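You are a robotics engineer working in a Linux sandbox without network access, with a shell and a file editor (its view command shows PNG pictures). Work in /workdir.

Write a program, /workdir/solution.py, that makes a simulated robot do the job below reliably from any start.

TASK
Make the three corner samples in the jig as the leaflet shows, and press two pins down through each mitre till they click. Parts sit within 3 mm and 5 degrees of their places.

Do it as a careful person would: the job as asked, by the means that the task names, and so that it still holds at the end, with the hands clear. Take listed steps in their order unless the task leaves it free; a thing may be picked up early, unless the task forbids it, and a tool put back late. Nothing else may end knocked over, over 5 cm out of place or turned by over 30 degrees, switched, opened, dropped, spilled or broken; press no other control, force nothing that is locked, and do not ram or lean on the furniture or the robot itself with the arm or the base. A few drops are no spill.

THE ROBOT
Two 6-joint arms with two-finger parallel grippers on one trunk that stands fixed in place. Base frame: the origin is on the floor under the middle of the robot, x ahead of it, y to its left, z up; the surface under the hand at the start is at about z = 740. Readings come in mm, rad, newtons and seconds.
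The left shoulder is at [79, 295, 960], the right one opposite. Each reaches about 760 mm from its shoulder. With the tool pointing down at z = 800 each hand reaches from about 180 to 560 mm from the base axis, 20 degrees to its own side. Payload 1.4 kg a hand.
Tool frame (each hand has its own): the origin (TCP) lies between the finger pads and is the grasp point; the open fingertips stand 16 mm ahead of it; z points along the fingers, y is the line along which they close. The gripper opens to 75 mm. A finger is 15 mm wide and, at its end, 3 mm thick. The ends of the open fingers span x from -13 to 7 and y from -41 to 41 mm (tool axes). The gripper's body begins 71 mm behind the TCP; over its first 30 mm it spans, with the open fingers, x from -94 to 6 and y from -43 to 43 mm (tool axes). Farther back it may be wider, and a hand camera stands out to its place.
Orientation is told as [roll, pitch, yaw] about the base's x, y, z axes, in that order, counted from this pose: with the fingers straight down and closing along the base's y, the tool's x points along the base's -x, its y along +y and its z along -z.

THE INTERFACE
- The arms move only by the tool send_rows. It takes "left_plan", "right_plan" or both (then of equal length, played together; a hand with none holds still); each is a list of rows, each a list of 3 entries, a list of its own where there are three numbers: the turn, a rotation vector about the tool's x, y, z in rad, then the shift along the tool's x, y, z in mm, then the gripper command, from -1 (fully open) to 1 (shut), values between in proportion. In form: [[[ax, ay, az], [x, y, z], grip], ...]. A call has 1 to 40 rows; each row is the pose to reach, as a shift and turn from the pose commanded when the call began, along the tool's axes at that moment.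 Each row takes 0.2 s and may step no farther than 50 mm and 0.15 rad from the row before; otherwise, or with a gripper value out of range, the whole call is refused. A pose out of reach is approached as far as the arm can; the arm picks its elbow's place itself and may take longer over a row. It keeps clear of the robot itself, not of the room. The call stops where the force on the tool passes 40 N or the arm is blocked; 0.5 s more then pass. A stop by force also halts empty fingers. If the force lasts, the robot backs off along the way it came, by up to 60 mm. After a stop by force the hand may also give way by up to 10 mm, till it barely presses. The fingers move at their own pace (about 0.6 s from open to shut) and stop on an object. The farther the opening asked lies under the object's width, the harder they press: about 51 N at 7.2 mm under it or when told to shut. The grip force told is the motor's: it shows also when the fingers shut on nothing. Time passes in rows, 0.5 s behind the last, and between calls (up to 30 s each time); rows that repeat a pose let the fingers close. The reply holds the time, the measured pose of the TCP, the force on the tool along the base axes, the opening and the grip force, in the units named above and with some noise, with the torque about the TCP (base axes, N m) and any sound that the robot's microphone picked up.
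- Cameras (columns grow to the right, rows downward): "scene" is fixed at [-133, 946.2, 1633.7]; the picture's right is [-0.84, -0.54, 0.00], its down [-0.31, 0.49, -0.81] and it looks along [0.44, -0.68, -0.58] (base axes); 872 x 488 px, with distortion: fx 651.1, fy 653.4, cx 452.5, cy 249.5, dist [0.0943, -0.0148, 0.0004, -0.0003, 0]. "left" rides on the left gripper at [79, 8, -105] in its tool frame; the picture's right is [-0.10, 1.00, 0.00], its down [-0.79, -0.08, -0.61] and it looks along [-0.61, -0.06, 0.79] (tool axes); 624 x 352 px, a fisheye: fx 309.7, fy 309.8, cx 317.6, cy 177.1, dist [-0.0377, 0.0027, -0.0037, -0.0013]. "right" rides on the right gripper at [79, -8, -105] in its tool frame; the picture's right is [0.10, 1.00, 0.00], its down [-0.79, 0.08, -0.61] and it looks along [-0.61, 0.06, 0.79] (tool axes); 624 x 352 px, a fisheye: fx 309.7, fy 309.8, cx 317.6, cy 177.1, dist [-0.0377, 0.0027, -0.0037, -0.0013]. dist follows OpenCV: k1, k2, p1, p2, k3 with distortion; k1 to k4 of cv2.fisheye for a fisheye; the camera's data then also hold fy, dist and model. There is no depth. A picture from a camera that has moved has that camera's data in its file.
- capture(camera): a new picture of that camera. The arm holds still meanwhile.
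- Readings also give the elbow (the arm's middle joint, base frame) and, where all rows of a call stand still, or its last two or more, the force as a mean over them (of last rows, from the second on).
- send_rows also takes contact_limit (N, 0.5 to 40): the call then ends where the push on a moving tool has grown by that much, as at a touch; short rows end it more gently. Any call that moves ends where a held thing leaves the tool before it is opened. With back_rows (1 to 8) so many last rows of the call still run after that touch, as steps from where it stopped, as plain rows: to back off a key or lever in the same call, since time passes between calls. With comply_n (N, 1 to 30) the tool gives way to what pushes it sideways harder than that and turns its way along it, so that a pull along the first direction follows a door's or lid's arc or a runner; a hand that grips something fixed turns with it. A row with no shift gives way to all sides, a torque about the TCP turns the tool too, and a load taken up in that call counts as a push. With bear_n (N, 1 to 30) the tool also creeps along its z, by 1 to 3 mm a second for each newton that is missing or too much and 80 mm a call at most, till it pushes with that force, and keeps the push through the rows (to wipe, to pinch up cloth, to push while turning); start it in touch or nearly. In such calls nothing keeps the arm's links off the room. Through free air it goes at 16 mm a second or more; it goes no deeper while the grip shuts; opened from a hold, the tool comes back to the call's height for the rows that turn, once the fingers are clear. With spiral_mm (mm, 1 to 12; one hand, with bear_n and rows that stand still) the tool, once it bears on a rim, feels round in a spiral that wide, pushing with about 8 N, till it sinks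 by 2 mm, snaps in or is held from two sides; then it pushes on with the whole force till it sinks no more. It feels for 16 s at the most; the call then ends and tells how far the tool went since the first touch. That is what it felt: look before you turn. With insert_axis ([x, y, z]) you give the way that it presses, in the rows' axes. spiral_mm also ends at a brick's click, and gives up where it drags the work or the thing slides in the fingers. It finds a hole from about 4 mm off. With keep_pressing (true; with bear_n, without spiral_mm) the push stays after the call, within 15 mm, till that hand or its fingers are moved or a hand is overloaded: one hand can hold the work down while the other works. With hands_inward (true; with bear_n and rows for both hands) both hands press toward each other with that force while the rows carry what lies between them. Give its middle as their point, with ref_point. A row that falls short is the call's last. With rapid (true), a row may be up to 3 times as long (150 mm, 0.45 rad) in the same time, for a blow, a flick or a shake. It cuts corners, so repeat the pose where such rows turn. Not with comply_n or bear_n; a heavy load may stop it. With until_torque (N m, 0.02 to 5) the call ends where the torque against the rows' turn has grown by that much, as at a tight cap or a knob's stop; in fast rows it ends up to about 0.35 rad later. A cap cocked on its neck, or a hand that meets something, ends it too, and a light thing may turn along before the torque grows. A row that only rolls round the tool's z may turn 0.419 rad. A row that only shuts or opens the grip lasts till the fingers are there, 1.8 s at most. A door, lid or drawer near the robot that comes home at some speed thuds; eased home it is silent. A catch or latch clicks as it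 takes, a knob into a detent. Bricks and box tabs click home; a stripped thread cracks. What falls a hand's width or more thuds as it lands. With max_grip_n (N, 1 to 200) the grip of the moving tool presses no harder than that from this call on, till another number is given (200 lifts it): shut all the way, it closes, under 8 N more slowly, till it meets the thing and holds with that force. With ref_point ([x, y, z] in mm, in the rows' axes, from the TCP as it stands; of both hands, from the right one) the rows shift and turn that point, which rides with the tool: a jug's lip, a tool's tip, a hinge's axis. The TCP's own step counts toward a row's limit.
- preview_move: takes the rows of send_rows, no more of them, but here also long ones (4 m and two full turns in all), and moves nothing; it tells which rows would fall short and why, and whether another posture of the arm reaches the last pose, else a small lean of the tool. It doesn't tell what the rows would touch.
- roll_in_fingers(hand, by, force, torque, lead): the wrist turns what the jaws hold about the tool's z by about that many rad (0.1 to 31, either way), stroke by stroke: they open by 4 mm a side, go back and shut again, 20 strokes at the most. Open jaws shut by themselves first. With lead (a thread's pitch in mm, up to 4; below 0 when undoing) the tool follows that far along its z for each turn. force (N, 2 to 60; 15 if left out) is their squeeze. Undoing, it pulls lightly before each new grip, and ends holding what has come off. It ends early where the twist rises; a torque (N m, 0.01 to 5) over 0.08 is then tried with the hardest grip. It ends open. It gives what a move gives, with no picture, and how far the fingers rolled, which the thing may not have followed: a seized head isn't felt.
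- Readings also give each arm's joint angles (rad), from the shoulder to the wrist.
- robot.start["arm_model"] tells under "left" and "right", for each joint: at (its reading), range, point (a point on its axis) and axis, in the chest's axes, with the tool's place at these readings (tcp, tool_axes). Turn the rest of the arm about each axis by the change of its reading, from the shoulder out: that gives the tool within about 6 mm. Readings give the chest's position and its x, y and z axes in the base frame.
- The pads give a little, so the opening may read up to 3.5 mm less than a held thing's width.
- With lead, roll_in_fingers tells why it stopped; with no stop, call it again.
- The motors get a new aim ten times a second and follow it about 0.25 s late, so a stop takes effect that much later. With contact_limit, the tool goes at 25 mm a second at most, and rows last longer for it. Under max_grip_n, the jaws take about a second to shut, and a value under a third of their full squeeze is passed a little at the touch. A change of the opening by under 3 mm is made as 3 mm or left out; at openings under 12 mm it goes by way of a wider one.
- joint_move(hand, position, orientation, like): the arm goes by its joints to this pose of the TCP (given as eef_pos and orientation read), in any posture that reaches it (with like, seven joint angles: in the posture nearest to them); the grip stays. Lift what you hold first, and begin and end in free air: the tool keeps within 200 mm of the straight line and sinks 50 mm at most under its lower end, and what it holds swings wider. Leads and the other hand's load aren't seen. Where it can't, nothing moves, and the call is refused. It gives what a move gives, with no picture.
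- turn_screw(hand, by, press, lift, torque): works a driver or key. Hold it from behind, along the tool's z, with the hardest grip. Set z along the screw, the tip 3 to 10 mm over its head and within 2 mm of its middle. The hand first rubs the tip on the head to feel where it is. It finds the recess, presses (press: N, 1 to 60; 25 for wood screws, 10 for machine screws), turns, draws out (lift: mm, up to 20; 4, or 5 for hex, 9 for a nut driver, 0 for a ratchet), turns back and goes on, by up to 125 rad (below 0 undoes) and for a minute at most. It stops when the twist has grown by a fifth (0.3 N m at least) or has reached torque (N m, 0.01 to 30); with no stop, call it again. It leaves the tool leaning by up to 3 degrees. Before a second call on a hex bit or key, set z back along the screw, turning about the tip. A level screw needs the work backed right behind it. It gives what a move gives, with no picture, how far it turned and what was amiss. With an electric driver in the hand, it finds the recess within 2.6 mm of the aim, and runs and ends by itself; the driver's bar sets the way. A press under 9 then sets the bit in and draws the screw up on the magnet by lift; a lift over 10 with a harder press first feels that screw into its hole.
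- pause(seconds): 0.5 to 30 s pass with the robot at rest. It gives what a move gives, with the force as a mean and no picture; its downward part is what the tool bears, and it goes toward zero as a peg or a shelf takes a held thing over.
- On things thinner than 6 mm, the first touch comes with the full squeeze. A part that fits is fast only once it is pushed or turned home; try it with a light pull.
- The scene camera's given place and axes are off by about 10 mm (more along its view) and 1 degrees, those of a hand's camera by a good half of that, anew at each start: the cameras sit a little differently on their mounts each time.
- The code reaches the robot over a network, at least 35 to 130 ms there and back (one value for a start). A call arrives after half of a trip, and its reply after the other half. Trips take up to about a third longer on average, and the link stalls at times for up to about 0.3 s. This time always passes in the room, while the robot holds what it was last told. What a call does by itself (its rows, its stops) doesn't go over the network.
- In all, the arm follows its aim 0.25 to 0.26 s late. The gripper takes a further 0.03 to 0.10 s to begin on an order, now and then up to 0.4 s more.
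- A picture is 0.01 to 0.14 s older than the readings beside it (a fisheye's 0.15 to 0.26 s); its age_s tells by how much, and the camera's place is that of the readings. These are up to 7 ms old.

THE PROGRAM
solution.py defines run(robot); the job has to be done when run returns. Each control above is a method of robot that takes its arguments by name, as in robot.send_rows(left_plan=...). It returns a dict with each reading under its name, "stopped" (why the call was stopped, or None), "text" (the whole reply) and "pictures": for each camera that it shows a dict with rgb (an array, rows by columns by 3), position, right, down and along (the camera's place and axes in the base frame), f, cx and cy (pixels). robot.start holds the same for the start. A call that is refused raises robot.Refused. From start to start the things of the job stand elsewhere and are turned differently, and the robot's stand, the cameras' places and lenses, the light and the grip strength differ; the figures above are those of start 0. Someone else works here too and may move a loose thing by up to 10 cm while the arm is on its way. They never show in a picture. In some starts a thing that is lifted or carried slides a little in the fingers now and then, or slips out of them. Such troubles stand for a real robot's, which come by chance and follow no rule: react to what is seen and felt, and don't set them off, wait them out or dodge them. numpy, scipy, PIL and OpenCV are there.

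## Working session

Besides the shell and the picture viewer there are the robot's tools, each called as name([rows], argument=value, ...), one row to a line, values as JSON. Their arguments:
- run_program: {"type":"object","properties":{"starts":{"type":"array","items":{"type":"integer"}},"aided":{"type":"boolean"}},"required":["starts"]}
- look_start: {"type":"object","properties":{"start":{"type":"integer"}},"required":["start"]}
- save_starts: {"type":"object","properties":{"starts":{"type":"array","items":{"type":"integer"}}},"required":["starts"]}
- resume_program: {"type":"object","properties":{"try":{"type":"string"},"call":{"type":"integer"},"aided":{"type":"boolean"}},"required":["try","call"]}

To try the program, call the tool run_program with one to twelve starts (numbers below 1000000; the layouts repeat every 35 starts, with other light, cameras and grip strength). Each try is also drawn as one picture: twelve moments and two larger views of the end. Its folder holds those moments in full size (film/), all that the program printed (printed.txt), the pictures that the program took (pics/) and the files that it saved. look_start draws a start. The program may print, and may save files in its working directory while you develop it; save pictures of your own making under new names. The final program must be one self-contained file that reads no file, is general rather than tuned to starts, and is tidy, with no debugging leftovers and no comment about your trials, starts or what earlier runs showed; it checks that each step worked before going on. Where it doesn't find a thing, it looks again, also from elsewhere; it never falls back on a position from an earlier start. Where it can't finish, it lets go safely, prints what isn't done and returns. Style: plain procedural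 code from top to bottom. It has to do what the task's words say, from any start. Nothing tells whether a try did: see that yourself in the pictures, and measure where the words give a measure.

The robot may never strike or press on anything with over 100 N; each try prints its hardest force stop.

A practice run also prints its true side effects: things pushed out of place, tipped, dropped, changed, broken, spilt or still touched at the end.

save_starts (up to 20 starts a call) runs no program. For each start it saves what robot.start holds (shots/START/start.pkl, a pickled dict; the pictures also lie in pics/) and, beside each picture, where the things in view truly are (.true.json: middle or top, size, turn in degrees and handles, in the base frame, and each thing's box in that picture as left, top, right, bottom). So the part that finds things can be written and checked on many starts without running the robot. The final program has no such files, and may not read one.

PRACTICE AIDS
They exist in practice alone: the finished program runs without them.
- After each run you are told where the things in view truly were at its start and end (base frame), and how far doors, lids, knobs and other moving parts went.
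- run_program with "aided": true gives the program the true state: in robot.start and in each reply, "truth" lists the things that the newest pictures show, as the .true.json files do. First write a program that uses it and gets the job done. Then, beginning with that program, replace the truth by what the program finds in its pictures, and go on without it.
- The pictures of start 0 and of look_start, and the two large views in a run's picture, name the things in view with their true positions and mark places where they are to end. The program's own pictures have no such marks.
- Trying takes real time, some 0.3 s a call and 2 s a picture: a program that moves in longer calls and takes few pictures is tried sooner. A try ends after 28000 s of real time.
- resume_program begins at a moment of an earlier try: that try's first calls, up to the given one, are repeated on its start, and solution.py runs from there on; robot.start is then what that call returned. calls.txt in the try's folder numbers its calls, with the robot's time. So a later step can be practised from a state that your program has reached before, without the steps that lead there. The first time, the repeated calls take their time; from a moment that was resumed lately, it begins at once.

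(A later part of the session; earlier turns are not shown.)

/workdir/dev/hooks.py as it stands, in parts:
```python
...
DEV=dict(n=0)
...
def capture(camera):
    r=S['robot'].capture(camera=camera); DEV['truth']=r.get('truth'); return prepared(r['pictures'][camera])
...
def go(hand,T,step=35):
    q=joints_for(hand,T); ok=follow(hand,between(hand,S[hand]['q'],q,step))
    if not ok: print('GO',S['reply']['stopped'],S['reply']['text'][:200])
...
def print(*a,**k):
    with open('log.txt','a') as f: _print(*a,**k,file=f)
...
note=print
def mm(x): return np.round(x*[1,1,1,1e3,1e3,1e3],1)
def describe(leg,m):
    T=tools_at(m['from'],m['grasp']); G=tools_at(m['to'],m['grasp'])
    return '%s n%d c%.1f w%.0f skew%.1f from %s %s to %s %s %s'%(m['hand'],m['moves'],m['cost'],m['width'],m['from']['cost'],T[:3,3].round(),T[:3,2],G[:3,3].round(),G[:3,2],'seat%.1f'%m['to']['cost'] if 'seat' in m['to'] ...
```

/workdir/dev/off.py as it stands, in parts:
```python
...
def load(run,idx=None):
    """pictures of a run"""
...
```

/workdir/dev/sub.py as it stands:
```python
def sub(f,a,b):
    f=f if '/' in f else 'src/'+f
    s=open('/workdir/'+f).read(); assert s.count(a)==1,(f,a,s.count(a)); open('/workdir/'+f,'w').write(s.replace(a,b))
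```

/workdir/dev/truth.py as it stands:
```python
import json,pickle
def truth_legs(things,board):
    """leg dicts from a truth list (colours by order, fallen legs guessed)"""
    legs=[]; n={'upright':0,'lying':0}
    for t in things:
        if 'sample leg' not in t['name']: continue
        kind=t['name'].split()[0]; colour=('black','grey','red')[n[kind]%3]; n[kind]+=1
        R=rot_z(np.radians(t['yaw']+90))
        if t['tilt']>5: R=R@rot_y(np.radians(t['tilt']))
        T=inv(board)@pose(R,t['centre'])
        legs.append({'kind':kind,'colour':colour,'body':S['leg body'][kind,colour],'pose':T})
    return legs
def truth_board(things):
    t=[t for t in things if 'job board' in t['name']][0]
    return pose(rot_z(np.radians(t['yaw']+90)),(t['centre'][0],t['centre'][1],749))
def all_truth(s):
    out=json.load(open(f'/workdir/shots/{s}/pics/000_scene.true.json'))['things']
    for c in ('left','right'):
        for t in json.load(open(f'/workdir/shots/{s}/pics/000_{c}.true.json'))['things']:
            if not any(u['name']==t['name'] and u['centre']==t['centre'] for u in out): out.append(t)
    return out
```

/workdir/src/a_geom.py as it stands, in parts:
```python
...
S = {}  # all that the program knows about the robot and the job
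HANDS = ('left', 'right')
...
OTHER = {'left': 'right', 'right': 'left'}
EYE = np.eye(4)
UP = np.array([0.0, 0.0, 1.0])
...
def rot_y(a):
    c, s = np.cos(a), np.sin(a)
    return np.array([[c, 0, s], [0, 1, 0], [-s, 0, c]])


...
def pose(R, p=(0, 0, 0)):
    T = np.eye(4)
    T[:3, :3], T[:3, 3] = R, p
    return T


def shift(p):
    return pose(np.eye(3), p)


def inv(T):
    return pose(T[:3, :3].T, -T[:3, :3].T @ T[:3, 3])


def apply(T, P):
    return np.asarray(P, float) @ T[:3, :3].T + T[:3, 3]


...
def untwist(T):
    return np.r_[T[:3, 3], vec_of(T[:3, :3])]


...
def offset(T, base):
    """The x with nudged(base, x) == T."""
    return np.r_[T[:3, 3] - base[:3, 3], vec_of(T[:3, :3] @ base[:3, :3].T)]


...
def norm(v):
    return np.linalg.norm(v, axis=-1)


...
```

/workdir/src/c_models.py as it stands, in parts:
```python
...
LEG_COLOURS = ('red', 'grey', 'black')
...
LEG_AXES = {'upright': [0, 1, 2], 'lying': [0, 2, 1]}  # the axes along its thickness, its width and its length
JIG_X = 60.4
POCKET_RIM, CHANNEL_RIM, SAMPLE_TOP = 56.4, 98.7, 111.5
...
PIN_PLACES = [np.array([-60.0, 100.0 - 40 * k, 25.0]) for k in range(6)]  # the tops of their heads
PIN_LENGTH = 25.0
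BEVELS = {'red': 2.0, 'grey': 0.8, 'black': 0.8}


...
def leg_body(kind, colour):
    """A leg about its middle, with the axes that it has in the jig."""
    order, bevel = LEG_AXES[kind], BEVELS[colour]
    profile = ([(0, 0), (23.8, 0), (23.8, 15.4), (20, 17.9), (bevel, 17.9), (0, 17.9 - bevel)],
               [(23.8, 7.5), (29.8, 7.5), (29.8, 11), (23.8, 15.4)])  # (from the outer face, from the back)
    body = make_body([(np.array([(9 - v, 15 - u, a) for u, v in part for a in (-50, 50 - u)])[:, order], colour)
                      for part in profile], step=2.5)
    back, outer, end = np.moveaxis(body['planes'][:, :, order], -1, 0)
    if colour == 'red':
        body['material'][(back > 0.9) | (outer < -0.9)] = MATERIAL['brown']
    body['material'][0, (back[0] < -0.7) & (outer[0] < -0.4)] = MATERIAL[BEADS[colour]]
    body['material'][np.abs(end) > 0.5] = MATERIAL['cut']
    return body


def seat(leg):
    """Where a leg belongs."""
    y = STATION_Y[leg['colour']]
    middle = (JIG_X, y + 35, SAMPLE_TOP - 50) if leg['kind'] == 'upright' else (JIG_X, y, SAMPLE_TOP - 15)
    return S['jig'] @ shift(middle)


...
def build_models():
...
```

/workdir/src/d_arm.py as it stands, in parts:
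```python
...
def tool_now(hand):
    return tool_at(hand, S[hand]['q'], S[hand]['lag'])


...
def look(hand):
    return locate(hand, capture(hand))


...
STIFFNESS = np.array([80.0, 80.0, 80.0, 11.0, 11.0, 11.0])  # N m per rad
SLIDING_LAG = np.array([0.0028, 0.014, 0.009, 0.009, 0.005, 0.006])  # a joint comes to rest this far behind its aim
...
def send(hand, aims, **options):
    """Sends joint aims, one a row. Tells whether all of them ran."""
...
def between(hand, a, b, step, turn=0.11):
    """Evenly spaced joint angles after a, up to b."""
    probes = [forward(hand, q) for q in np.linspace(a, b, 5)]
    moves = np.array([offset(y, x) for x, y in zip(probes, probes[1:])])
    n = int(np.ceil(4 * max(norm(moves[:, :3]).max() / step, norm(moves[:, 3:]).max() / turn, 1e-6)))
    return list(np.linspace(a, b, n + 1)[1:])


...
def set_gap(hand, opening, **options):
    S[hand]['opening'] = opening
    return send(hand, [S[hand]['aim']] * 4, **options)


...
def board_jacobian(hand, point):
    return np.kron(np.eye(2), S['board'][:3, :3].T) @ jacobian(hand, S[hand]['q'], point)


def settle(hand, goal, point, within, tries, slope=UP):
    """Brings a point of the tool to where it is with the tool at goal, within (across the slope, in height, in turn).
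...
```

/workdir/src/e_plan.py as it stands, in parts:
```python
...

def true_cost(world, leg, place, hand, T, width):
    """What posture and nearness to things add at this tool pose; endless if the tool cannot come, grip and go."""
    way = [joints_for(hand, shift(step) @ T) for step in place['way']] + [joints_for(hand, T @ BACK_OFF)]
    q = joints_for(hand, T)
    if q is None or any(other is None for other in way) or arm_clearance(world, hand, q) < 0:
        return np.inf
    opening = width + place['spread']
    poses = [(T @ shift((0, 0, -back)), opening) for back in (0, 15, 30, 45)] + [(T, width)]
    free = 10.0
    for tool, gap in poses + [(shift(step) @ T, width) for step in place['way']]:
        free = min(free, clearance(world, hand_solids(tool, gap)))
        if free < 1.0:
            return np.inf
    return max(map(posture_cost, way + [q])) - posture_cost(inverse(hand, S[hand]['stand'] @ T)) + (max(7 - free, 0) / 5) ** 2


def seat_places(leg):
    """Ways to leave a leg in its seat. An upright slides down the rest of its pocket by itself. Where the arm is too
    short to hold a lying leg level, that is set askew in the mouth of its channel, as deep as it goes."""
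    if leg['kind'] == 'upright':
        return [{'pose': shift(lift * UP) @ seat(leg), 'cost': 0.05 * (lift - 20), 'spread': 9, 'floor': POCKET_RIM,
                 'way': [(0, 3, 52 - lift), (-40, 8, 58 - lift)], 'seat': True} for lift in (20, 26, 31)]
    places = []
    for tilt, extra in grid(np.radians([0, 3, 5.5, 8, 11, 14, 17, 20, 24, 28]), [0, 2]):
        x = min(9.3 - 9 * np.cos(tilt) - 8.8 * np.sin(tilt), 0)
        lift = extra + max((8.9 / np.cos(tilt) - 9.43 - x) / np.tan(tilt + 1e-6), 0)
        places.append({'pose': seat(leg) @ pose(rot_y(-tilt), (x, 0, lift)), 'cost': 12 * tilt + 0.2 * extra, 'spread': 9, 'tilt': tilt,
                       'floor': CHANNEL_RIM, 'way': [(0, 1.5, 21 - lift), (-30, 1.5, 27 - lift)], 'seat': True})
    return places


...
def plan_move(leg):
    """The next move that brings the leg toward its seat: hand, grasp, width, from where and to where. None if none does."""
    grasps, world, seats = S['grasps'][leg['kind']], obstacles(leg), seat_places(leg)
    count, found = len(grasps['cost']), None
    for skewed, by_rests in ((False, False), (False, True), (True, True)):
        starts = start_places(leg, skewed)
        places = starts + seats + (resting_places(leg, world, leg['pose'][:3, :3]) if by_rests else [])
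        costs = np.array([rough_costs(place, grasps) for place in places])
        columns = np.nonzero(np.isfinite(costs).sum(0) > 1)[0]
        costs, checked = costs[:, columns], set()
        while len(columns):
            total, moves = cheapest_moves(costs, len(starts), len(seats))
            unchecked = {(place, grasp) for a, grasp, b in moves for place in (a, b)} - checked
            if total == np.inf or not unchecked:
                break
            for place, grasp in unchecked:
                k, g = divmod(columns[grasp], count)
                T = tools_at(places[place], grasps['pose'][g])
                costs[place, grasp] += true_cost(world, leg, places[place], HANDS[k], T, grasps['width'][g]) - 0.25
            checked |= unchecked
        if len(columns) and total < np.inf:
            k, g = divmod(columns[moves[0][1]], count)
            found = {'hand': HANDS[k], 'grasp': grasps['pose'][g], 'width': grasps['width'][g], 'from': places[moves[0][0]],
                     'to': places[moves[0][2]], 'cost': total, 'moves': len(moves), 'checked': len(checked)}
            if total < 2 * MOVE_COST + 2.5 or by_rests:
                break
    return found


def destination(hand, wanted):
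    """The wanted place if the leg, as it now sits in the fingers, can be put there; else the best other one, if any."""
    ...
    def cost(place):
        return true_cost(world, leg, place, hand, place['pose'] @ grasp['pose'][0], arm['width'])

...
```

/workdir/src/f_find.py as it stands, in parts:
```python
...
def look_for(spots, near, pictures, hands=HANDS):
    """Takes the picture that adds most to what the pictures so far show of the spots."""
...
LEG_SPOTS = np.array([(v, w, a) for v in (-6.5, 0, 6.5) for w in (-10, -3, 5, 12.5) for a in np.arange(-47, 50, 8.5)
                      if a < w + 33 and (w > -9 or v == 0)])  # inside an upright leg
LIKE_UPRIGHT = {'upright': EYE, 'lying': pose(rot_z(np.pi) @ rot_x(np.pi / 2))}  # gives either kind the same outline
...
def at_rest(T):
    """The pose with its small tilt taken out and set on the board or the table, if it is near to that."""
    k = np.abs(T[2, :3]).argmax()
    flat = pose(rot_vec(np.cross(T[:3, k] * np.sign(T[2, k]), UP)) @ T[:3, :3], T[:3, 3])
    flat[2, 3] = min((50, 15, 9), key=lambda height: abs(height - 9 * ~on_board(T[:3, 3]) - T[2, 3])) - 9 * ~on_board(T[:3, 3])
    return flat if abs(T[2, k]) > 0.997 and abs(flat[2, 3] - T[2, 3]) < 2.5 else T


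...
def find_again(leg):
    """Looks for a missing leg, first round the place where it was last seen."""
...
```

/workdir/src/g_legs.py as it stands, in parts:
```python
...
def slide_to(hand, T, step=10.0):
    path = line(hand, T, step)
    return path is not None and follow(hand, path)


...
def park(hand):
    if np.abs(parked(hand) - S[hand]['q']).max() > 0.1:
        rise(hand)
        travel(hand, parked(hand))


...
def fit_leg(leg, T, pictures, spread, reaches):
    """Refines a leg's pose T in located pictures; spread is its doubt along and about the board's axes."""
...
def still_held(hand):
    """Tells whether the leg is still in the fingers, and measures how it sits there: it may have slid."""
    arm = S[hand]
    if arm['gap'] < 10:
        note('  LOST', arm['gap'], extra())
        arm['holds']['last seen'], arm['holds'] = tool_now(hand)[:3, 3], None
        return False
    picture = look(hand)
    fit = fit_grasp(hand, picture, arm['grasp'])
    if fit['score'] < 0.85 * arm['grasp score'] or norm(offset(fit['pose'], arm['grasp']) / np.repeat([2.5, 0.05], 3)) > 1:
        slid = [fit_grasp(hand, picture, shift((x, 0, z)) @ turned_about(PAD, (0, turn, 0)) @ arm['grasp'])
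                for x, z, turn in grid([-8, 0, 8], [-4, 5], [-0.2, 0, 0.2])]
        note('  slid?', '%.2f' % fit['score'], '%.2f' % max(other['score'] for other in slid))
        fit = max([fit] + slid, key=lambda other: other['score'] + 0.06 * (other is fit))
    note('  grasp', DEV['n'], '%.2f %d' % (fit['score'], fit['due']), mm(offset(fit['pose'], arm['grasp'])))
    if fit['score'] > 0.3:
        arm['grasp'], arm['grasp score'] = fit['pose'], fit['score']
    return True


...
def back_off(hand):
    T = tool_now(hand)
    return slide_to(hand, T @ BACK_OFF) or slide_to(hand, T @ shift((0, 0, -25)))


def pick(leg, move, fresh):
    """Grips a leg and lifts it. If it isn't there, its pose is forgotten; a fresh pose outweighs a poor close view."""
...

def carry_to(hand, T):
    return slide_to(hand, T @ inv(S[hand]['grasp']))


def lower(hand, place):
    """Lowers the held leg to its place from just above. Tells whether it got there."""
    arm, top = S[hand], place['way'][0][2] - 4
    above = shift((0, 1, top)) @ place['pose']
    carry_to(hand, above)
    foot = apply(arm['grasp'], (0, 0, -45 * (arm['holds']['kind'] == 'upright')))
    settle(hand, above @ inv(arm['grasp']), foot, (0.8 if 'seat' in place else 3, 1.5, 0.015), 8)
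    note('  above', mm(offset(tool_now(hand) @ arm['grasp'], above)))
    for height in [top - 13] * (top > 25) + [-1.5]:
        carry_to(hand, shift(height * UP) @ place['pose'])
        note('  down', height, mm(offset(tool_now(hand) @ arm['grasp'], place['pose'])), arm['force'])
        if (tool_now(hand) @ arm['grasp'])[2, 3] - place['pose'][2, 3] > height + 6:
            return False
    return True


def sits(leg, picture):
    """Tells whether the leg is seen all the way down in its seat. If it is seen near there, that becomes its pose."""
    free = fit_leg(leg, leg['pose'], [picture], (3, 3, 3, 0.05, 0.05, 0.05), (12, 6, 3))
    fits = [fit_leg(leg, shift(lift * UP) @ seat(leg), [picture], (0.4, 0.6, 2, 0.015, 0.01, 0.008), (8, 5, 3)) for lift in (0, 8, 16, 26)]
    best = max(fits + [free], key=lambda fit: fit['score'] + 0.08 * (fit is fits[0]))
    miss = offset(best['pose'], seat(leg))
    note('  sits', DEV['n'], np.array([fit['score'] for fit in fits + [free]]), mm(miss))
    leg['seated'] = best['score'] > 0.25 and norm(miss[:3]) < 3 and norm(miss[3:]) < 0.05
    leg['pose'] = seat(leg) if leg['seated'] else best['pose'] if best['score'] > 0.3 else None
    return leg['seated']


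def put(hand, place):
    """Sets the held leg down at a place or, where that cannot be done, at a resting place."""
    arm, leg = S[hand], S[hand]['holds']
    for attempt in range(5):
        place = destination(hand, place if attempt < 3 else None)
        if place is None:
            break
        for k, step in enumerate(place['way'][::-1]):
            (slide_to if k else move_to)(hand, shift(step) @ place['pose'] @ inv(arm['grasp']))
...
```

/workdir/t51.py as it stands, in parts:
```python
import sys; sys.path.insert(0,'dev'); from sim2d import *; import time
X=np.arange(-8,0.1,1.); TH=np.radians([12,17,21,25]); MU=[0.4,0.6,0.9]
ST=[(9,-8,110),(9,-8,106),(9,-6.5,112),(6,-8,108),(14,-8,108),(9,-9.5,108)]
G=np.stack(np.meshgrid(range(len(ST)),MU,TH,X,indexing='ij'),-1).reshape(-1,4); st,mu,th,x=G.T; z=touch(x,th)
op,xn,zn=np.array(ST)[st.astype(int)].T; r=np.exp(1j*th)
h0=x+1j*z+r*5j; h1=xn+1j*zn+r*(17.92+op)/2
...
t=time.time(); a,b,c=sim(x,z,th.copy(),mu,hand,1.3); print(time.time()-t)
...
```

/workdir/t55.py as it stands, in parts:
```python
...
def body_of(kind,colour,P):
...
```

```bash
cd /workdir; sed '/^P=np.array/,$d' t55.py > t56.py; cat >> t56.py <<'E'
for bu,bv,H in ((2,2,17.9),(1.4,0.8,17.9),(6,1.6,17.9),(10,2,17.9),(0.3,0.3,17.9),(0.3,0.3,17.2),(0.3,0.3,16.6),(3,1.5,17.6)):
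    P=np.array([bu,bv,20.7,min(17.7,H-0.01),15.4,11,8,23.8,29.8,H]); bodies={k:body_of(k,colour,P) for k in LEG_AXES}; groups={}
    for name,p,kind,T,others in cases:
        S['legs']=[{'body':b,'pose':X} for b,X in others]
        f=fit_leg({'body':bodies[kind]},T,[p],(3,3,0.3,0.01,0.01,0.08),(5,3)); e=untwist(inv(T)@f['pose']); eye=(inv(T)@p['pose'])[:3,3]
        key=kind[0]+('front' if eye[0]<-abs(eye[1]) else 'back' if eye[0]>abs(eye[1]) else '+y' if eye[1]>0 else '-y')
        groups.setdefault(key,[]).append([f['score'],e[0],e[1],np.degrees(e[5])])
    print((bu,bv,H),' '.join('%s%d %s'%(k,len(v),np.mean(v,0).round(1)) for k,v in sorted(groups.items()) if len(v)>3),'%.3f'%np.vstack(list(groups.values()))[:,0].mean())
E
python t56.py red > tmp/r.txt & python t56.py black > tmp/b.txt; wait; cat tmp/r.txt tmp/b.txt
```

```text
(2, 2, 17.9) l+y20 [ 0.4  0.4 -0.1 -0.3] l-y5 [ 0.4 -0.2 -0.9  0.1] u+y46 [ 0.5  0.3 -0.1  0.5] u-y6 [ 0.4 -0.1  0.1  0.1] ufront25 [ 0.6  0.6 -0.  -0.2] 0.507
(1.4, 0.8, 17.9) l+y20 [ 0.5  0.4 -0.1 -0.4] l-y5 [ 0.4 -0.3 -1.1  0. ] u+y46 [ 0.6  0.3 -0.1  0.4] u-y6 [ 0.4 -0.1  0.2 -0. ] ufront25 [ 0.5  0.9 -0.1 -0.1] 0.554
(6, 1.6, 17.9) l+y20 [ 0.4  0.4 -0.1 -0.4] l-y5 [ 0.4 -0.7 -1.3  0.5] u+y46 [ 0.6 -0.2  0.2 -1. ] u-y6 [ 0.4 -0.2  0.1  0.3] ufront25 [ 0.5  0.8 -0.1 -0.2] 0.516
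(10, 2, 17.9) l+y20 [ 0.4  0.4 -0.1 -0.4] l-y5 [ 0.3 -0.7 -1.1  0.6] u+y46 [ 0.5 -0.6  0.3 -2.4] u-y6 [ 0.4 -0.2  0.1  0.2] ufront25 [ 0.5  0.6 -0.  -0.2] 0.494
(0.3, 0.3, 17.9) l+y20 [ 0.5  0.4 -0.1 -0.4] l-y5 [ 0.4 -0.2 -1.   0. ] u+y46 [ 0.6  0.5 -0.2  0.6] u-y6 [ 0.4 -0.1  0.2 -0. ] ufront25 [ 0.5  0.8 -0.1 -0.1] 0.541
(0.3, 0.3, 17.2) l+y20 [ 0.5  0.2 -0.1 -0.5] l-y5 [ 0.4 -0.4 -1.1  0.3] u+y46 [ 0.6 -0.   0.3 -0.3] u-y6 [ 0.4 -0.3 -0.1  0.7] ufront25 [ 0.6  0.5 -0.1 -0.2] 0.548
(0.3, 0.3, 16.6) l+y20 [ 0.5  0.1 -0.1 -0.4] l-y5 [ 0.4 -0.6 -1.   0.4] u+y46 [ 0.5 -0.2  0.2  0.1] u-y6 [ 0.3 -0.3 -0.   1.7] ufront25 [ 0.5  0.  -0.1 -0.2] 0.476
(3, 1.5, 17.6) l+y20 [ 0.4  0.3 -0.1 -0.4] l-y5 [ 0.4 -0.5 -1.2  0.3] u+y46 [ 0.6 -0.2  0.3 -0.8] u-y6 [ 0.4 -0.2  0.   0.5] ufront25 [ 0.5  0.6 -0.1 -0.2] 0.514
(2, 2, 17.9) l+y31 [ 0.6  0.3  0.4 -0. ] l-y13 [ 0.5  0.1 -0.2  0. ] u+y8 [0.5 0.3 0.  0.8] u-y27 [0.5 0.2 0.2 0.3] ufront24 [ 0.5  0.5 -0.1 -0.2] 0.526
(1.4, 0.8, 17.9) l+y31 [ 0.6  0.3  0.3 -0. ] l-y13 [ 0.6  0.2 -0.2 -0.1] u+y8 [ 0.6  0.3 -0.   0.7] u-y27 [0.5 0.2 0.2 0.3] ufront24 [ 0.5  0.5 -0.1 -0.1] 0.555
(6, 1.6, 17.9) l+y31 [0.5 0.1 0.8 0. ] l-y13 [ 0.5  0.1 -0.3 -0. ] u+y8 [ 0.5 -0.   0.1 -0.1] u-y27 [0.5 0.2 0.2 0.3] ufront24 [ 0.5  0.5 -0.1 -0.1] 0.507
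(10, 2, 17.9) l+y31 [ 0.4 -0.   0.7  0.1] l-y13 [ 0.5  0.  -0.3 -0.1] u+y8 [ 0.5 -0.1  0.1 -0.5] u-y27 [0.5 0.3 0.2 0.2] ufront24 [ 0.5  0.4 -0.1 -0.2] 0.481
(0.3, 0.3, 17.9) l+y31 [ 0.6  0.4 -0.   0. ] l-y13 [ 0.5  0.2 -0.1 -0.2] u+y8 [ 0.5  0.2 -0.1  0.4] u-y27 [0.5 0.2 0.2 0.2] ufront24 [ 0.6  0.2 -0.1 -0.2] 0.559
(0.3, 0.3, 17.2) l+y31 [0.6 0.2 0.8 0. ] l-y13 [ 0.6  0.1 -0.4 -0.1] u+y8 [0.5 0.  0.1 0.1] u-y27 [0.4 0.2 0.2 0.5] ufront24 [ 0.6 -0.1 -0.1 -0.1] 0.536
(0.3, 0.3, 16.6) l+y31 [0.5 0.  1.1 0.1] l-y13 [ 0.5  0.  -0.5  0. ] u+y8 [0.5 0.  0.1 0.2] u-y27 [0.4 0.2 0.2 0.8] ufront24 [ 0.5 -0.5 -0.1  0. ] 0.490
(3, 1.5, 17.6) l+y31 [ 0.5  0.1  0.9 -0. ] l-y13 [ 0.5  0.  -0.4 -0.1] u+y8 [ 0.5 -0.2  0.2 -0.8] u-y27 [0.5 0.2 0.2 0.5] ufront24 [ 0.5  0.4 -0.1 -0.1] 0.503
```

```bash
cd /workdir; cp -r src src_bak24; cat >> t51.py <<'E'
S_=np.c_[a,b,np.degrees(c)]; 
for lo in range(-30,45,5):
    m=(S_[:,2]>=lo)&(S_[:,2]<lo+5)&(b>97.3)
    if m.sum(): print(lo,m.sum(),np.median(S_[m],0).round(1),S_[m].std(0).round(1))
E
python t51.py | tail -12; cat dev/sub.py; cat t20.py; cat t27.py; ls exp runs | tr '\n' ' '
```

```text
17  39  39   .   9   9   9   9   .   9 |  39   9   9   9   9   9   9  39  39 |   .   .   .  -6   .   .   9  36  39
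21  39  39  39  39  39   8   8   .  39 |  39  39   9   9   9   9  39  38  39 |  -6 -10 -11   .   .   9  33  38  39
25  39  39  39  39  39  39  10  39  39 |   .   9   9  39   9  39  39  39  39 | -17 -15  -7   .   9  33  38  39  39
-20 14 [  0.5  98.4 -16. ] [0.  0.1 0.9]
-15 11 [  0.3  98.  -12.4] [0.1 0.1 1.2]
-10 6 [ 0.1 97.5 -8.3] [0.  0.1 0.6]
5 23 [ -1.3 101.9   9.6] [0.  0.  0.4]
10 15 [ -1.4 101.9  10.4] [0.  0.  0.1]
15 1 [ -1.8 101.8  18.1] [0. 0. 0.]
20 2 [ -2.1 101.8  22.7] [0.  0.  0.4]
30 6 [ -1.7 100.9  34.1] [0.1 0.1 0.6]
35 250 [ -1.1 100.2  39.2] [0.1 0.1 0.7]
def sub(f,a,b):
    f=f if '/' in f else 'src/'+f
    s=open('/workdir/'+f).read(); assert s.count(a)==1,(f,a,s.count(a)); open('/workdir/'+f,'w').write(s.replace(a,b))
import sys,time
exec(open("dev/off.py").read())
exec(open('dev/truth.py').read())
np.set_printoptions(precision=1,suppress=True,linewidth=200)
build_models()
for s in map(int,sys.argv[1:]):
    th=all_truth(s); S.update(seeking=False,jig=EYE,pins=list(PIN_PLACES),board=truth_board(th)); S['legs']=truth_legs(th,S['board'])
    for h in HANDS: S[h]={'seen':[],'holds':None,'stand':S['board']}
    out=[]
    for kind in ('upright','lying'):
        for leg in sorted([l for l in S['legs'] if l['kind']==kind],key=lambda l:LEG_COLOURS.index(l['colour'])):
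            t=time.time(); m=plan_move(leg); t=time.time()-t
            if m is None: out.append('NONE(%.0fs)'%t)
            else:
                out.append('%s%d/%.1f%s%s(%.0fs)'%(m['hand'][0],m['moves'],m['cost'],'S' if m['from']['cost'] else '',' t%.0f'%np.degrees(m['to']['tilt']) if 'tilt' in m['to'] else '',t))
            leg['pose']=seat(leg)
    print(s,S['board'][:2,3],' '.join(out),flush=True)
exec(open('dev/off.py').read())
def report(legs,th):
    out=[]
    for l in S['legs']:
        k=[i for i,t in enumerate(legs) if (t['kind'],t['colour'])==(l['kind'],l['colour'])][0]
        if l['pose'] is None: out.append(l['colour'][0]+l['kind'][0]+':--'); continue
        e=offset(l['pose'],legs[k]['pose']); out.append('%s%s%s:%.1f/%.0f'%(l['colour'][0],l['kind'][0],'*'*bool(th[k]['tilt']),norm(e[:3]),np.degrees(norm(e[3:]))))
    return ' '.join(out)
if __name__=='__main__':
  for run in sys.argv[1:]:
    run=glob.glob('runs/'+run)[0]; s=int(run.split('start')[1]); pics=load(run[5:],range(3,19)); legs,th=run_truth(run[5:])
    for h in HANDS: S[h]={'holds':None}
    for n,strict in ((10,1),(16,1),(16,0.5)):
        t=time.time(); rest=name_legs(leg_readings(pics[:n],len(missing_legs())+3),strict)
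        print(s,n,report(legs,th),'%.0fs'%(time.time()-t),*['[%s %.2f %.2f lead %.2f v%d k%.2f %s]'%(r['best']['pose'][:2,3].round(),r['best']['score'],r['best']['cover'],r['lead'],r['views'],r['upright']['worth']-r['lying']['worth'],np.array(list(r['misfits'].values())).round(1)) for r in rest[:max(1,len(missing_legs()))]])
        if not missing_legs(): break
    pickle.dump([l['pose'] for l in S['legs']],open(run+'/found.pkl','wb'))
exp: e1.py e10.py e11.py e2.py e3.py e4.py e5.py e6.py e7.py e8.py e9.py  runs: 002_start1 005_start0 006_start0 007_start3 007_start5 007_start7 008_start10 009_start10 010_start12 011_start12 012_start12 013_start5 014_start5 015_start5 016_start5 017_start5 018_start5 019_start5 020_start5 021_start101 021_start104 021_start71 021_start72 021_start77 021_start78 021_start83 021_start85 021_start89 021_start91 021_start95 021_start97 022_start105 022_start106 022_start108 022_start109 022_start110 022_start111 023_start105 023_start111 023_start116 023_start119 024_start105 024_start111 024_start116 024_start119 
```

```bash
cd /workdir; cat > tmp/edit1.py <<'E'
exec(open('dev/sub.py').read())
# leg profile
sub('c_models.py',"""    order, bevel = LEG_AXES[kind], BEVELS[colour]
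    profile = ([(0, 0), (23.8, 0), (23.8, 15.4), (20, 17.9), (bevel, 17.9), (0, 17.9 - bevel)],
               [(23.8, 7.5), (29.8, 7.5), (29.8, 11), (23.8, 15.4)])  # (from the outer face, from the back)
""","""    order = LEG_AXES[kind]
    profile = ([(0, 0), (23.8, 0), (23.8, 15.4), (20.7, 17.7), (0, 17.7)],
               [(23.8, 8), (29.8, 8), (29.8, 11), (23.8, 15.4)])  # (from the outer face, from the back)
""")
sub('c_models.py',"BEVELS = {'red': 2.0, 'grey': 0.8, 'black': 0.8}\n","")
# planner
sub('e_plan.py','''def true_cost(world, leg, place, hand, T, width):''','''def true_cost(world, place, hand, T, width, least=1.0):''')
sub('e_plan.py',"        if free < 1.0:\n","        if free < least:\n")
sub('e_plan.py',"true_cost(world, leg, places[place], HANDS[k]","true_cost(world, places[place], HANDS[k]")
sub('e_plan.py',"return true_cost(world, leg, place, hand, place['pose'] @ grasp['pose'][0], arm['width'])","return true_cost(world, place, hand, place['pose'] @ grasp['pose'][0], arm['width'], -1.5)")
sub('e_plan.py','''short to hold a lying leg level, that is set askew in the mouth of its channel, as deep as it goes."""''','''short to hold a lying leg level, that is set askew on the near edge of its channel and tipped in."""''')
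sub('e_plan.py','''        x = min(9.3 - 9 * np.cos(tilt) - 8.8 * np.sin(tilt), 0)
        lift = extra + max((8.9 / np.cos(tilt) - 9.43 - x) / np.tan(tilt + 1e-6), 0)
        places.append({'pose': seat(leg) @ pose(rot_y(-tilt), (x, 0, lift)), 'cost': 12 * tilt + 0.2 * extra, 'spread': 9, 'tilt': tilt,
''','''        x = -min(17 * tilt, 4.5) * (tilt > 0.06)
        lift = extra if x == 0 else 4.7 - 1.07 * x + extra / 2
        places.append({'pose': seat(leg) @ pose(rot_y(-tilt), (x, 0, lift)), 'cost': 12 * tilt + 0.2 * extra, 'spread': 9, 'tilt': tilt,
''')
sub('e_plan.py',"'way': [(0, 1.5, 21 - lift), (-30, 1.5, 27 - lift)]","'way': [(0, 1.5, 21 - lift), (-30, 1.5, 27 - lift)]")
s=open('src/g_legs.py').read()
head=s[:s.index('def carry_to(')]
head=head.replace("if fit['score'] > 0.3:\n        arm['grasp'], arm['grasp score']","if fit['score'] > 0.2:\n        arm['grasp'], arm['grasp score']")
head=head.replace("        if fit['score'] > 0.3:\n            leg['pose'] = fit['pose']\n        elif not fresh:","        if fit['score'] > 0.27:\n            leg['pose'] = fit['pose']\n        elif fit['score'] < 0.17 and not fresh:")
tail='''def carry_to(hand, T):
    return slide_to(hand, T @ inv(S[hand]['grasp']))


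def held_pose(hand):
    return tool_now(hand) @ S[hand]['grasp']


def leading(hand, point, force):
    """How far the joints' aims have to lead for a point of the tool to push with that force."""
    return board_jacobian(hand, point)[:3].T @ force / STIFFNESS * 1.13e-3


def shake(hand, point, miss, force):
    """Presses a point of the tool down lightly and urges it to all sides with a force, most of all against its miss."""
    arm = S[hand]
    sink = np.linalg.solve(board_jacobian(hand, point), [0, 0, -1, 0, 0, 0]) * [0, 1, 1, 0, 0, 0]
    middle = arm['q'] + leading(hand, point, np.r_[np.clip(-0.35 * miss[:2], -1.2, 1.2), -1.5])
    middle += SLIDING_LAG * np.sign(sink) * (np.abs(sink) > 0.0007)
    circle = [middle + leading(hand, point, [-force * np.cos(a), force * np.sin(a), 0]) for a in np.arange(9) * np.pi / 4]
    aims = [arm['aim'], middle] + circle + [middle]
    send(hand, [q for a, b in zip(aims, aims[1:]) for q in between(hand, a, b, 45, 0.14)])


def hover(hand, T, point, within):
    """Brings the held leg to T, with most care for one point of it."""
    carry_to(hand, T)
    settle(hand, T @ inv(S[hand]['grasp']), apply(S[hand]['grasp'], point), (within, 1.5, 0.015), 8)


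def enter_pocket(hand, place, aside):
    """Leads the held upright's foot into its pocket. Tells whether it will slide home when it is let go."""
    home, foot = seat(S[hand]['holds']), (0, 0, -50)
    hover(hand, shift((aside - 0.5, 0.5, 49)) @ home, foot, 0.8)
    carry_to(hand, shift((aside - 0.5, 0, 36)) @ home)
    for force in (1.5, 1.5, 2.5, 2.5, 0):
        miss = apply(held_pose(hand), foot) - apply(home, foot)
        note('  foot', miss, S[hand]['force'], legtruth(hand))
        if miss[2] < 39.3:
            carry_to(hand, place['pose'])
            return True
        if force:
            shake(hand, apply(S[hand]['grasp'], foot), miss - (aside, 0, 0), force)
    return miss[2] < 43.2 and norm(miss[:2]) < 4


def enter_channel(hand, place, aside):
    """Lowers the held lying leg into its channel, or onto the near edge of it. Tells whether it got there."""
    foot, goal = (0, 0, -9), shift((aside / 2, 0, 0)) @ place['pose']
    lift = goal[2, 3] - seat(S[hand]['holds'])[2, 3]
    hover(hand, shift((0, 1, max(14 - lift, 4.5))) @ goal, foot, 0.6)
    note('  above', mm(offset(held_pose(hand), goal)))
    carry_to(hand, shift((0, 0.5, -1)) @ goal)
    for force in (1.5, 1.5, 0):
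        miss = apply(held_pose(hand), foot) - apply(goal, foot)
        note('  down', 'tilt %.0f lift %.1f' % (np.degrees(place['tilt']), lift), miss, S[hand]['force'], legtruth(hand))
        if miss[2] < 2 and miss[0] < 2:
            return True
        if force:
            shake(hand, apply(S[hand]['grasp'], foot), miss, force)
    return miss[2] + lift < 11 and abs(miss[0]) < 4


def tip_in(hand):
    """Pushes the top of a lying leg that leans in its channel upright, with the tip of the nearer finger."""
    T = tool_now(hand)
    tip = np.array([0.3, -np.sign(T[0, 1]) * S[hand]['gap'] / 2, 16])
    for x, z in ((-9.5, 109.5), (-7, 111)):
        goal = apply(S['jig'], (JIG_X + x, apply(T, tip)[1], z))
        any(slide_to(hand, pose(rot_y(-more) @ T[:3, :3], goal) @ shift(-tip), 3) for more in np.arange(0, 0.2, 0.035))
        note('  tip', apply(tool_now(hand), tip) - (JIG_X, 0, 0), legtruth(hand))


def seat_guesses(leg):
    """Poses in which a leg may be left in its seat or stuck above it."""
    if leg['kind'] == 'upright':
        return [shift(lift * UP) @ seat(leg) for lift in range(0, 43, 7)]
    return [seat(leg) @ pose(rot_y(-tilt), (x, 0, lift))
            for tilt, x, lift in ((0, 0, 0), (0.2, -1.5, 5.5), (0.42, -2, 5.3), (0.65, -1.5, 4), (-0.25, 0.4, 1.7), (0, 0, 6))]


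def check_seat(leg, pictures):
    """Looks, from more sides while that is unclear, whether the leg is all the way down in its seat, or stuck above it."""
    guesses, leg['pose'] = seat_guesses(leg), seat(leg)
    for _ in range(3):
        look_for(apply(leg['pose'], LEG_SPOTS[::20] @ LIKE_UPRIGHT[leg['kind']][:3, :3]) * (1, 1, 0) + SAMPLE_TOP * UP, 170, pictures)
        fits = [fit_leg(leg, guess, pictures, (0.3, 0.5, 0.6, 0.008, 0.015, 0.008), (5, 3)) for guess in guesses]
        home = [norm(offset(fit['pose'], guesses[0]) / [2.5, 2.5, 2.2, 0.05, 0.09, 0.05]) < 1 for fit in fits]
        yes, no = [max([fit['score'] for fit, there in zip(fits, home) if there == side], default=0) for side in (True, False)]
        note('  sits', DEV['n'], np.array([fit['score'] for fit in fits]), np.array(home) * 1, mm(offset(fits[0]['pose'], guesses[0])), legtruth(None, leg))
        if max(yes, no) > 0.3 and abs(yes - no) > 0.07:
            break
    leg['seated'] = yes > max(no - 0.03, 0.22)
    leg['pose'] = guesses[0] if leg['seated'] else max(fits, key=lambda fit: fit['score'])['pose'] if no > 0.27 else None


def put(hand, wanted):
    """Sets the held leg down at a place or, where that cannot be done, at a resting place."""
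    arm, leg, place = S[hand], S[hand]['holds'], wanted
    for attempt, aside in enumerate((0, 0, -2.5, 2.5, 0, 0)):
        place = destination(hand, place if attempt < 4 else None)
        if place is None:
            break
        for k, step in enumerate(place['way'][::-1]):
            (slide_to if k else move_to)(hand, shift(step) @ place['pose'] @ inv(arm['grasp']))
            if not still_held(hand):
                return
        if destination(hand, place) is not place:
            continue
        if 'seat' in place:
            reached = (enter_pocket if leg['kind'] == 'upright' else enter_channel)(hand, place, aside)
        else:
            hover(hand, shift(12 * UP) @ place['pose'], (0, 0, -45 * (leg['kind'] == 'upright')), 3)
            carry_to(hand, shift(-1.5 * UP) @ place['pose'])
            reached = held_pose(hand)[2, 3] < place['pose'][2, 3] + 5
        if reached:
            break
        send(hand, [arm['q']])
        carry_to(hand, shift(12 * UP) @ held_pose(hand))
    send(hand, [arm['q']])
    leg['pose'] = held_pose(hand)
    leg['last seen'], arm['holds'] = leg['pose'][:3, 3], None
    set_gap(hand, arm['width'] + (place['spread'] if place else 14))
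    note('  open', legtruth(hand, leg))
    if place and 'tilt' in place and leg['pose'][2, 3] > seat(leg)[2, 3] + 3.5:
        tip_in(hand)
    back_off(hand)
    if place and 'seat' in place:
        check_seat(leg, [look(hand)])
    else:
        fit = fit_leg(leg, leg['pose'], [look(hand)], (3, 3, 3, 0.05, 0.05, 0.05), (12, 6, 3))
        note('  rests', DEV['n'], '%.2f %d' % (fit['score'], fit['due']), mm(offset(fit['pose'], leg['pose'])))
        leg['pose'] = at_rest(fit['pose']) if fit['score'] > 0.24 and 'seat' not in wanted else None


def seat_leg(leg):
    """Brings a leg to its seat, by as many moves as that takes."""
    for _ in range(8):
        fresh = leg['pose'] is None
        if fresh:
            find_again(leg)
        move = None if leg['pose'] is None or leg['seated'] else plan_move(leg)
        note(leg['kind'], leg['colour'], 't %.0f' % S['reply']['clock'], move and describe(leg, move))
        if move is None:
            return
        park(OTHER[move['hand']])
        if pick(leg, move, fresh):
            put(move['hand'], move['to'])
        if leg['seated']:
            return
'''
open('src/g_legs.py','w').write(head+tail)
E
python tmp/edit1.py; cat >> dev/hooks.py <<'E'
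exec(open('/workdir/dev/truth.py').read())
def peek(hand):
    if DEV.get('aided'): DEV['truth']=S['robot'].capture(camera=hand).get('truth')
def legtruth(hand,leg=None):
    if not DEV.get('aided'): return ''
    if hand: peek(hand)
    leg=leg or S[hand]['holds']; B=DEV['B']; at=held_pose(hand)[:3,3] if leg['pose'] is None else leg['pose'][:3,3]
    ts=[t for t in DEV['truth'] if leg['kind'] in t['name']]
    if not ts: return 'unseen'
    t=min(ts,key=lambda t:norm(apply(B,t['centre'])-at)); j=[u for u in DEV['truth'] if 'jig' in u['name']]
    return '| true %s y%d t%d %s'%((apply(B,t['centre'])-seat(leg)[:3,3]-(-.4,0,.5)).round().astype(int),t['yaw']+90,t['tilt'],' '.join('JIG %s %d'%((apply(B,u['centre'])-(60,0,49)).round().astype(int),u['tilt']) for u in j if u['tilt'] or norm(apply(B,u['centre'])[:2]-(60,0))>1.5))
def start_dev(robot):
    DEV['v']=0; th=robot.start.get('truth')
    if th: DEV.update(aided=True,B=inv(truth_board(th)))
E
python t20.py 2 7 31 12 14 3 6 11
```

```text
2 [430. -82.] l2/6.3(0s) r1/3.7(0s) NONE(1s) r1/6.6 t0(0s) r1/4.6 t0(0s) NONE(1s)
7 [480.  18.] l2/9.8(0s) l2/8.3(0s) l1/3.3(0s) r1/4.8 t6(0s) r1/5.8 t6(0s) NONE(7s)
31 [530. -82.] l2/12.1(0s) NONE(0s) l1/5.3(0s) NONE(9s) r1/5.9 t8(0s) r2/10.5(0s)
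12 [580. -32.] r1/5.5(0s) l2/10.2(0s) l1/5.5(0s) r1/7.9 t17(0s) r1/9.4 t20(0s) r2/19.3S(1s)
14 [580.  68.] l2/8.9(0s) l2/10.6(0s) l1/5.6(0s) r1/8.5 t20(0s) r2/12.3(0s) l1/7.4 t17(0s)
3 [ 530. -132.] l2/8.5(0s) l2/9.7(0s) l2/8.3(0s) r1/5.8 t11(0s) r1/5.6 t8(0s) r1/6.9 t8(0s)
6 [530.  18.] l2/8.6(0s) l2/9.7(0s) l1/5.1(0s) r1/6.0 t11(0s) l1/8.9 t14(0s) l1/6.3 t8(0s)
11 [530. -32.] l2/8.2(0s) l1/5.6(0s) l2/8.1(0s) r1/5.8 t8(0s) r1/6.4 t6(0s) r2/12.1(0s)
```

```bash
cd /workdir; cat > t57.py <<'E'
exec(open("dev/off.py").read()); build_models()
for s in (2,7,31):
    th=all_truth(s); B=truth_board(th); print(s,B[:2,3])
    for t in th:
        if 'sample leg' in t['name']: print('  ',t['name'][:7],t['centre'],apply(inv(B),t['centre']),t['yaw']+90,t['tilt'],t.get('size'))
ims=[cv2.imread(f'shots/{s}/pics/000_scene.png')[60:440,130:800] for s in (2,7,31)]
cv2.imwrite('tmp/o.png',cv2.resize(np.vstack(ims),None,fx=1.3,fy=1.3,interpolation=cv2.INTER_CUBIC))
E
python t57.py; ls runs | grep -E "start(2|7|31|37|42|66|72|77|101|107|112)$"
```

```text
2 [430. -82.]
   upright [632.0, 43.0, 749.0] [202. 125.   0.] 67.0 90 [30.0, 18.0, 100.0]
   lying s [625.0, -449.0, 749.0] [ 195. -367.    0.] 176.0 90 [100.0, 18.0, 30.0]
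   upright [411.0, -29.0, 799.0] [-19.  53.  50.] -76.0 0 [30.0, 18.0, 100.0]
   lying s [277.0, -134.0, 764.0] [-153.  -52.   15.] 231.0 0 [100.0, 18.0, 30.0]
   upright [474.0, 232.0, 799.0] [ 44. 314.  50.] 236.0 0 [30.0, 18.0, 100.0]
   lying s [566.0, -174.0, 764.0] [136. -92.  15.] 189.0 0 [100.0, 18.0, 30.0]
7 [480.  18.]
   upright [397.0, 283.0, 799.0] [-83. 265.  50.] -82.0 0 [30.0, 18.0, 100.0]
   lying s [628.0, -58.0, 764.0] [148. -76.  15.] 191.0 0 [100.0, 18.0, 30.0]
   upright [615.0, 188.0, 799.0] [135. 170.  50.] 180.0 0 [30.0, 18.0, 100.0]
   lying s [350.0, -57.0, 764.0] [-130.  -75.   15.] 228.0 0 [100.0, 18.0, 30.0]
   upright [638.0, 142.0, 799.0] [158. 124.  50.] 206.0 0 [30.0, 18.0, 100.0]
   lying s [345.0, -266.0, 764.0] [-135. -284.   15.] 194.0 0 [100.0, 18.0, 30.0]
31 [530. -82.]
   upright [379.0, 46.0, 799.0] [-151.  128.   50.] 2.0 0 [30.0, 18.0, 100.0]
   lying s [643.0, -482.0, 764.0] [ 113. -400.   15.] 73.0 0 [100.0, 18.0, 30.0]
   upright [752.0, 210.0, 749.0] [222. 292.   0.] 132.0 90 [30.0, 18.0, 100.0]
   lying s [403.0, -334.0, 764.0] [-127. -252.   15.] 126.0 0 [100.0, 18.0, 30.0]
   upright [409.0, 420.0, 754.0] [-121.  502.    5.] 71.0 87 [30.0, 18.0, 100.0]
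   lying s [577.0, -421.0, 758.0] [  47. -339.    9.] 0.0 90 [100.0, 18.0, 30.0]
007_start7
021_start101
021_start72
021_start77
```

View /workdir/tmp/o.png

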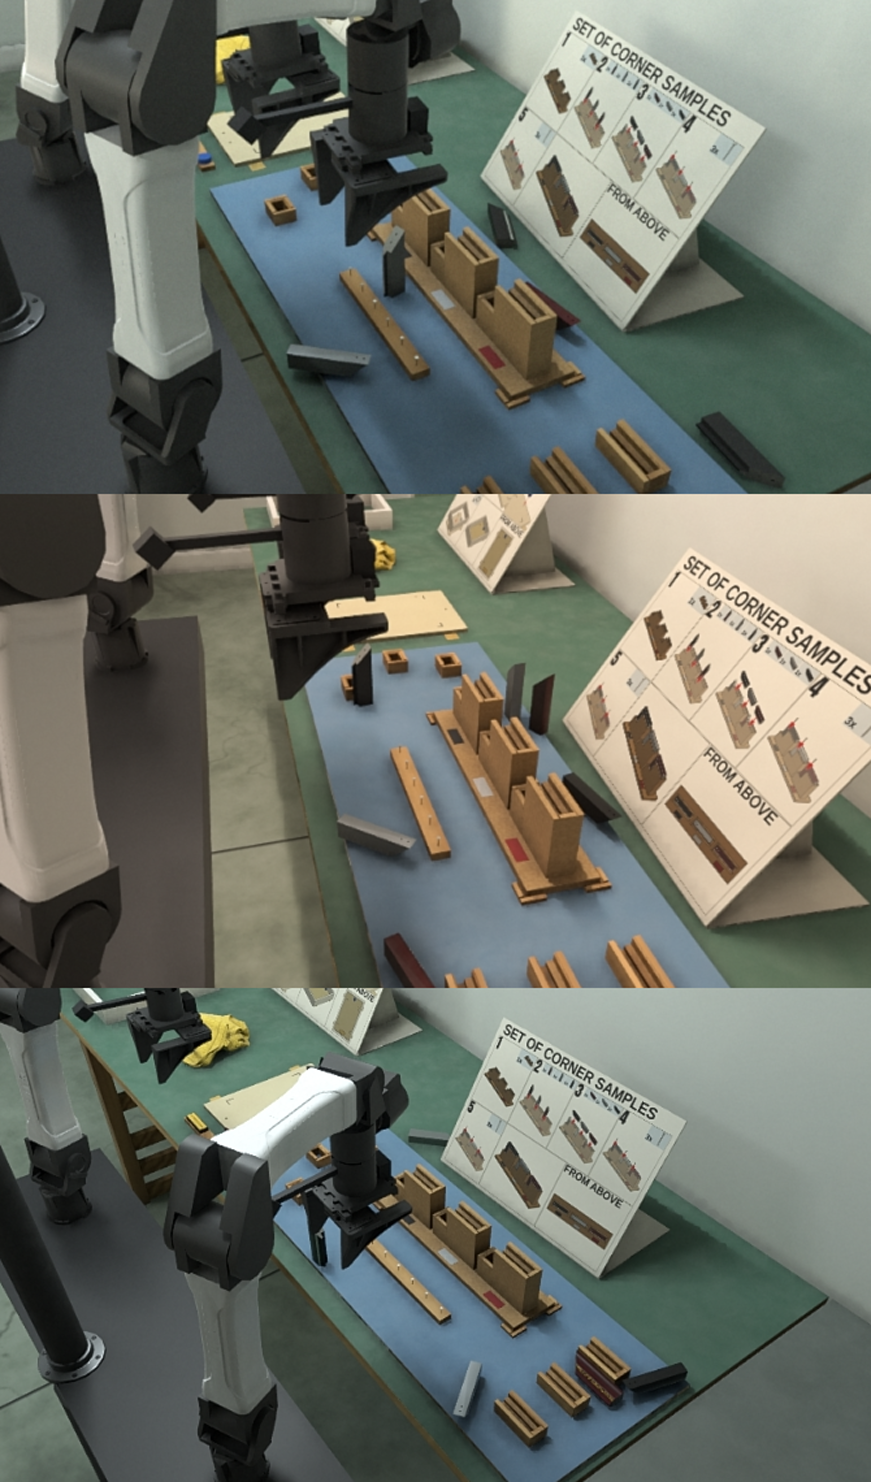

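```bash
cd /workdir; ls runs/021_start72 | head -30 | tr '\n' ' '; python t27.py 021_start72 021_start77 021_start101 | cut -c1-220; cat > t58.py <<'E'
exec(open("dev/off.py").read()); build_models()
def setup(run):
    s=int(run.split('start')[1]); th=all_truth(s%35); S.update(seeking=False,jig=EYE,pins=list(PIN_PLACES),board=truth_board(th))
    poses=pickle.load(open(f'runs/{run}/found.pkl','rb'))
    S['legs']=[{'kind':k,'colour':c,'body':S['leg body'][k,c],'pose':None} for k in LEG_AXES for c in LEG_COLOURS]
    for l,T in zip(S['legs'],poses): l['pose']=T
    for h in HANDS: S[h]={'seen':[],'holds':None,'stand':S['board']}
def show(m): return 'NONE' if m is None else '%s%d/%.1f%s'%(m['hand'][0],m['moves'],m['cost'],'S' if m['from']['cost'] else '')
if __name__=='__main__':
  for run in sys.argv[1:]:
    setup(run)
    for leg in S['legs']:
        if leg['pose'] is None: print('not found'); continue
        t=time.time(); m=plan_move(leg); print(run,leg['kind'],leg['colour'],show(m),'%.0fs'%(time.time()-t),*([leg['pose'][:3].round(2).tolist()] if m is None else []))
        leg['pose']=seat(leg)
E
python t58.py 021_start72 021_start77 021_start101
```

```text
c001.pkl c002.pkl c003.pkl c004.pkl c005.pkl c006.pkl c007.pkl c008.pkl c009.pkl c010.pkl c011.pkl c012.pkl c013.pkl c014.pkl c015.pkl c016.pkl c017.pkl c018.pkl calls.txt film film.png found.pkl log.txt pics printed.txt scene.pkl solution.py truth.pkl 72 10 ru:0.6/2 gu:0.7/0 bu*:0.1/0 rl:0.6/0 gl:0.1/0 bl:-- 15s [[ 204. -367.] 0.54 0.40 lead 0.04 v3 k-0.11 [2.1 2.5 0. ]]
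72 16 ru:0.6/2 gu:0.7/0 bu*:0.1/0 rl:0.6/0 gl:0.1/0 bl*:0.1/180 12s [[ 195. -367.] 0.56 0.57 lead 0.09 v5 k-0.18 [2.2 3.  0. ]]
77 10 ru:-- gu:0.4/1 bu:0.2/1 rl:-- gl:0.5/1 bl:0.8/0 15s [[-135. -284.] 0.50 0.39 lead 0.04 v5 k-0.04 [0.  9.4 8.9]] [[158. 125.] 0.32 0.38 lead 0.14 v5 k0.18 [0.3 3.  1.7]]
77 16 ru:0.9/2 gu:0.4/1 bu:0.2/1 rl:-- gl:0.5/1 bl:0.8/0 12s [[-135. -284.] 0.50 0.39 lead 0.04 v5 k-0.04 [0.  9.4 8.9]]
77 16 ru:0.9/2 gu:0.4/1 bu:0.2/1 rl:0.3/180 gl:0.5/1 bl:0.8/0 11s [[-135. -284.] 0.50 0.39 lead 0.04 v5 k-0.04 [0.  9.4 8.9]]
101 10 ru*:0.5/19 gu*:0.8/180 bu:0.1/0 rl*:0.3/0 gl:0.9/0 bl:0.3/0 15s [[223. 293.] 0.47 0.26 lead 0.19 v3 k0.09 [3.  0.  2.5]]
021_start72 upright red l2/6.3 0s
021_start72 upright grey r1/3.7 0s
021_start72 upright black NONE 1s [[0.0, -0.92, 0.39, 202.05], [-0.0, 0.39, 0.92, 125.04], [-1.0, -0.0, 0.0, 0.0]]
021_start72 lying red r1/6.8 0s
021_start72 lying grey r1/4.6 0s
021_start72 lying black NONE 1s [[-0.0, -0.07, 1.0, 195.09], [0.0, -1.0, -0.07, -367.09], [1.0, 0.0, 0.0, 0.0]]
021_start77 upright red l2/9.4 0s
021_start77 upright grey l2/8.3 0s
021_start77 upright black l1/3.3 0s
021_start77 lying red r1/5.1 0s
021_start77 lying grey r1/5.8 0s
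021_start77 lying black NONE 8s [[-0.98, 0.19, -0.0, 148.73], [-0.19, -0.98, 0.0, -76.19], [-0.0, 0.0, 1.0, 15.0]]
021_start101 upright red l2/16.0S 1s
021_start101 upright grey NONE 0s [[-0.0, -0.74, 0.67, 222.64], [-0.0, -0.67, -0.74, 292.51], [1.0, -0.0, 0.0, 0.0]]
021_start101 upright black l1/5.3 0s
021_start101 lying red NONE 7s [[-0.0, 0.01, 1.0, 46.68], [0.0, 1.0, -0.01, -338.95], [-1.0, 0.0, -0.0, 9.0]]
021_start101 lying grey r1/5.9 0s
021_start101 lying black r2/10.4 0s
```

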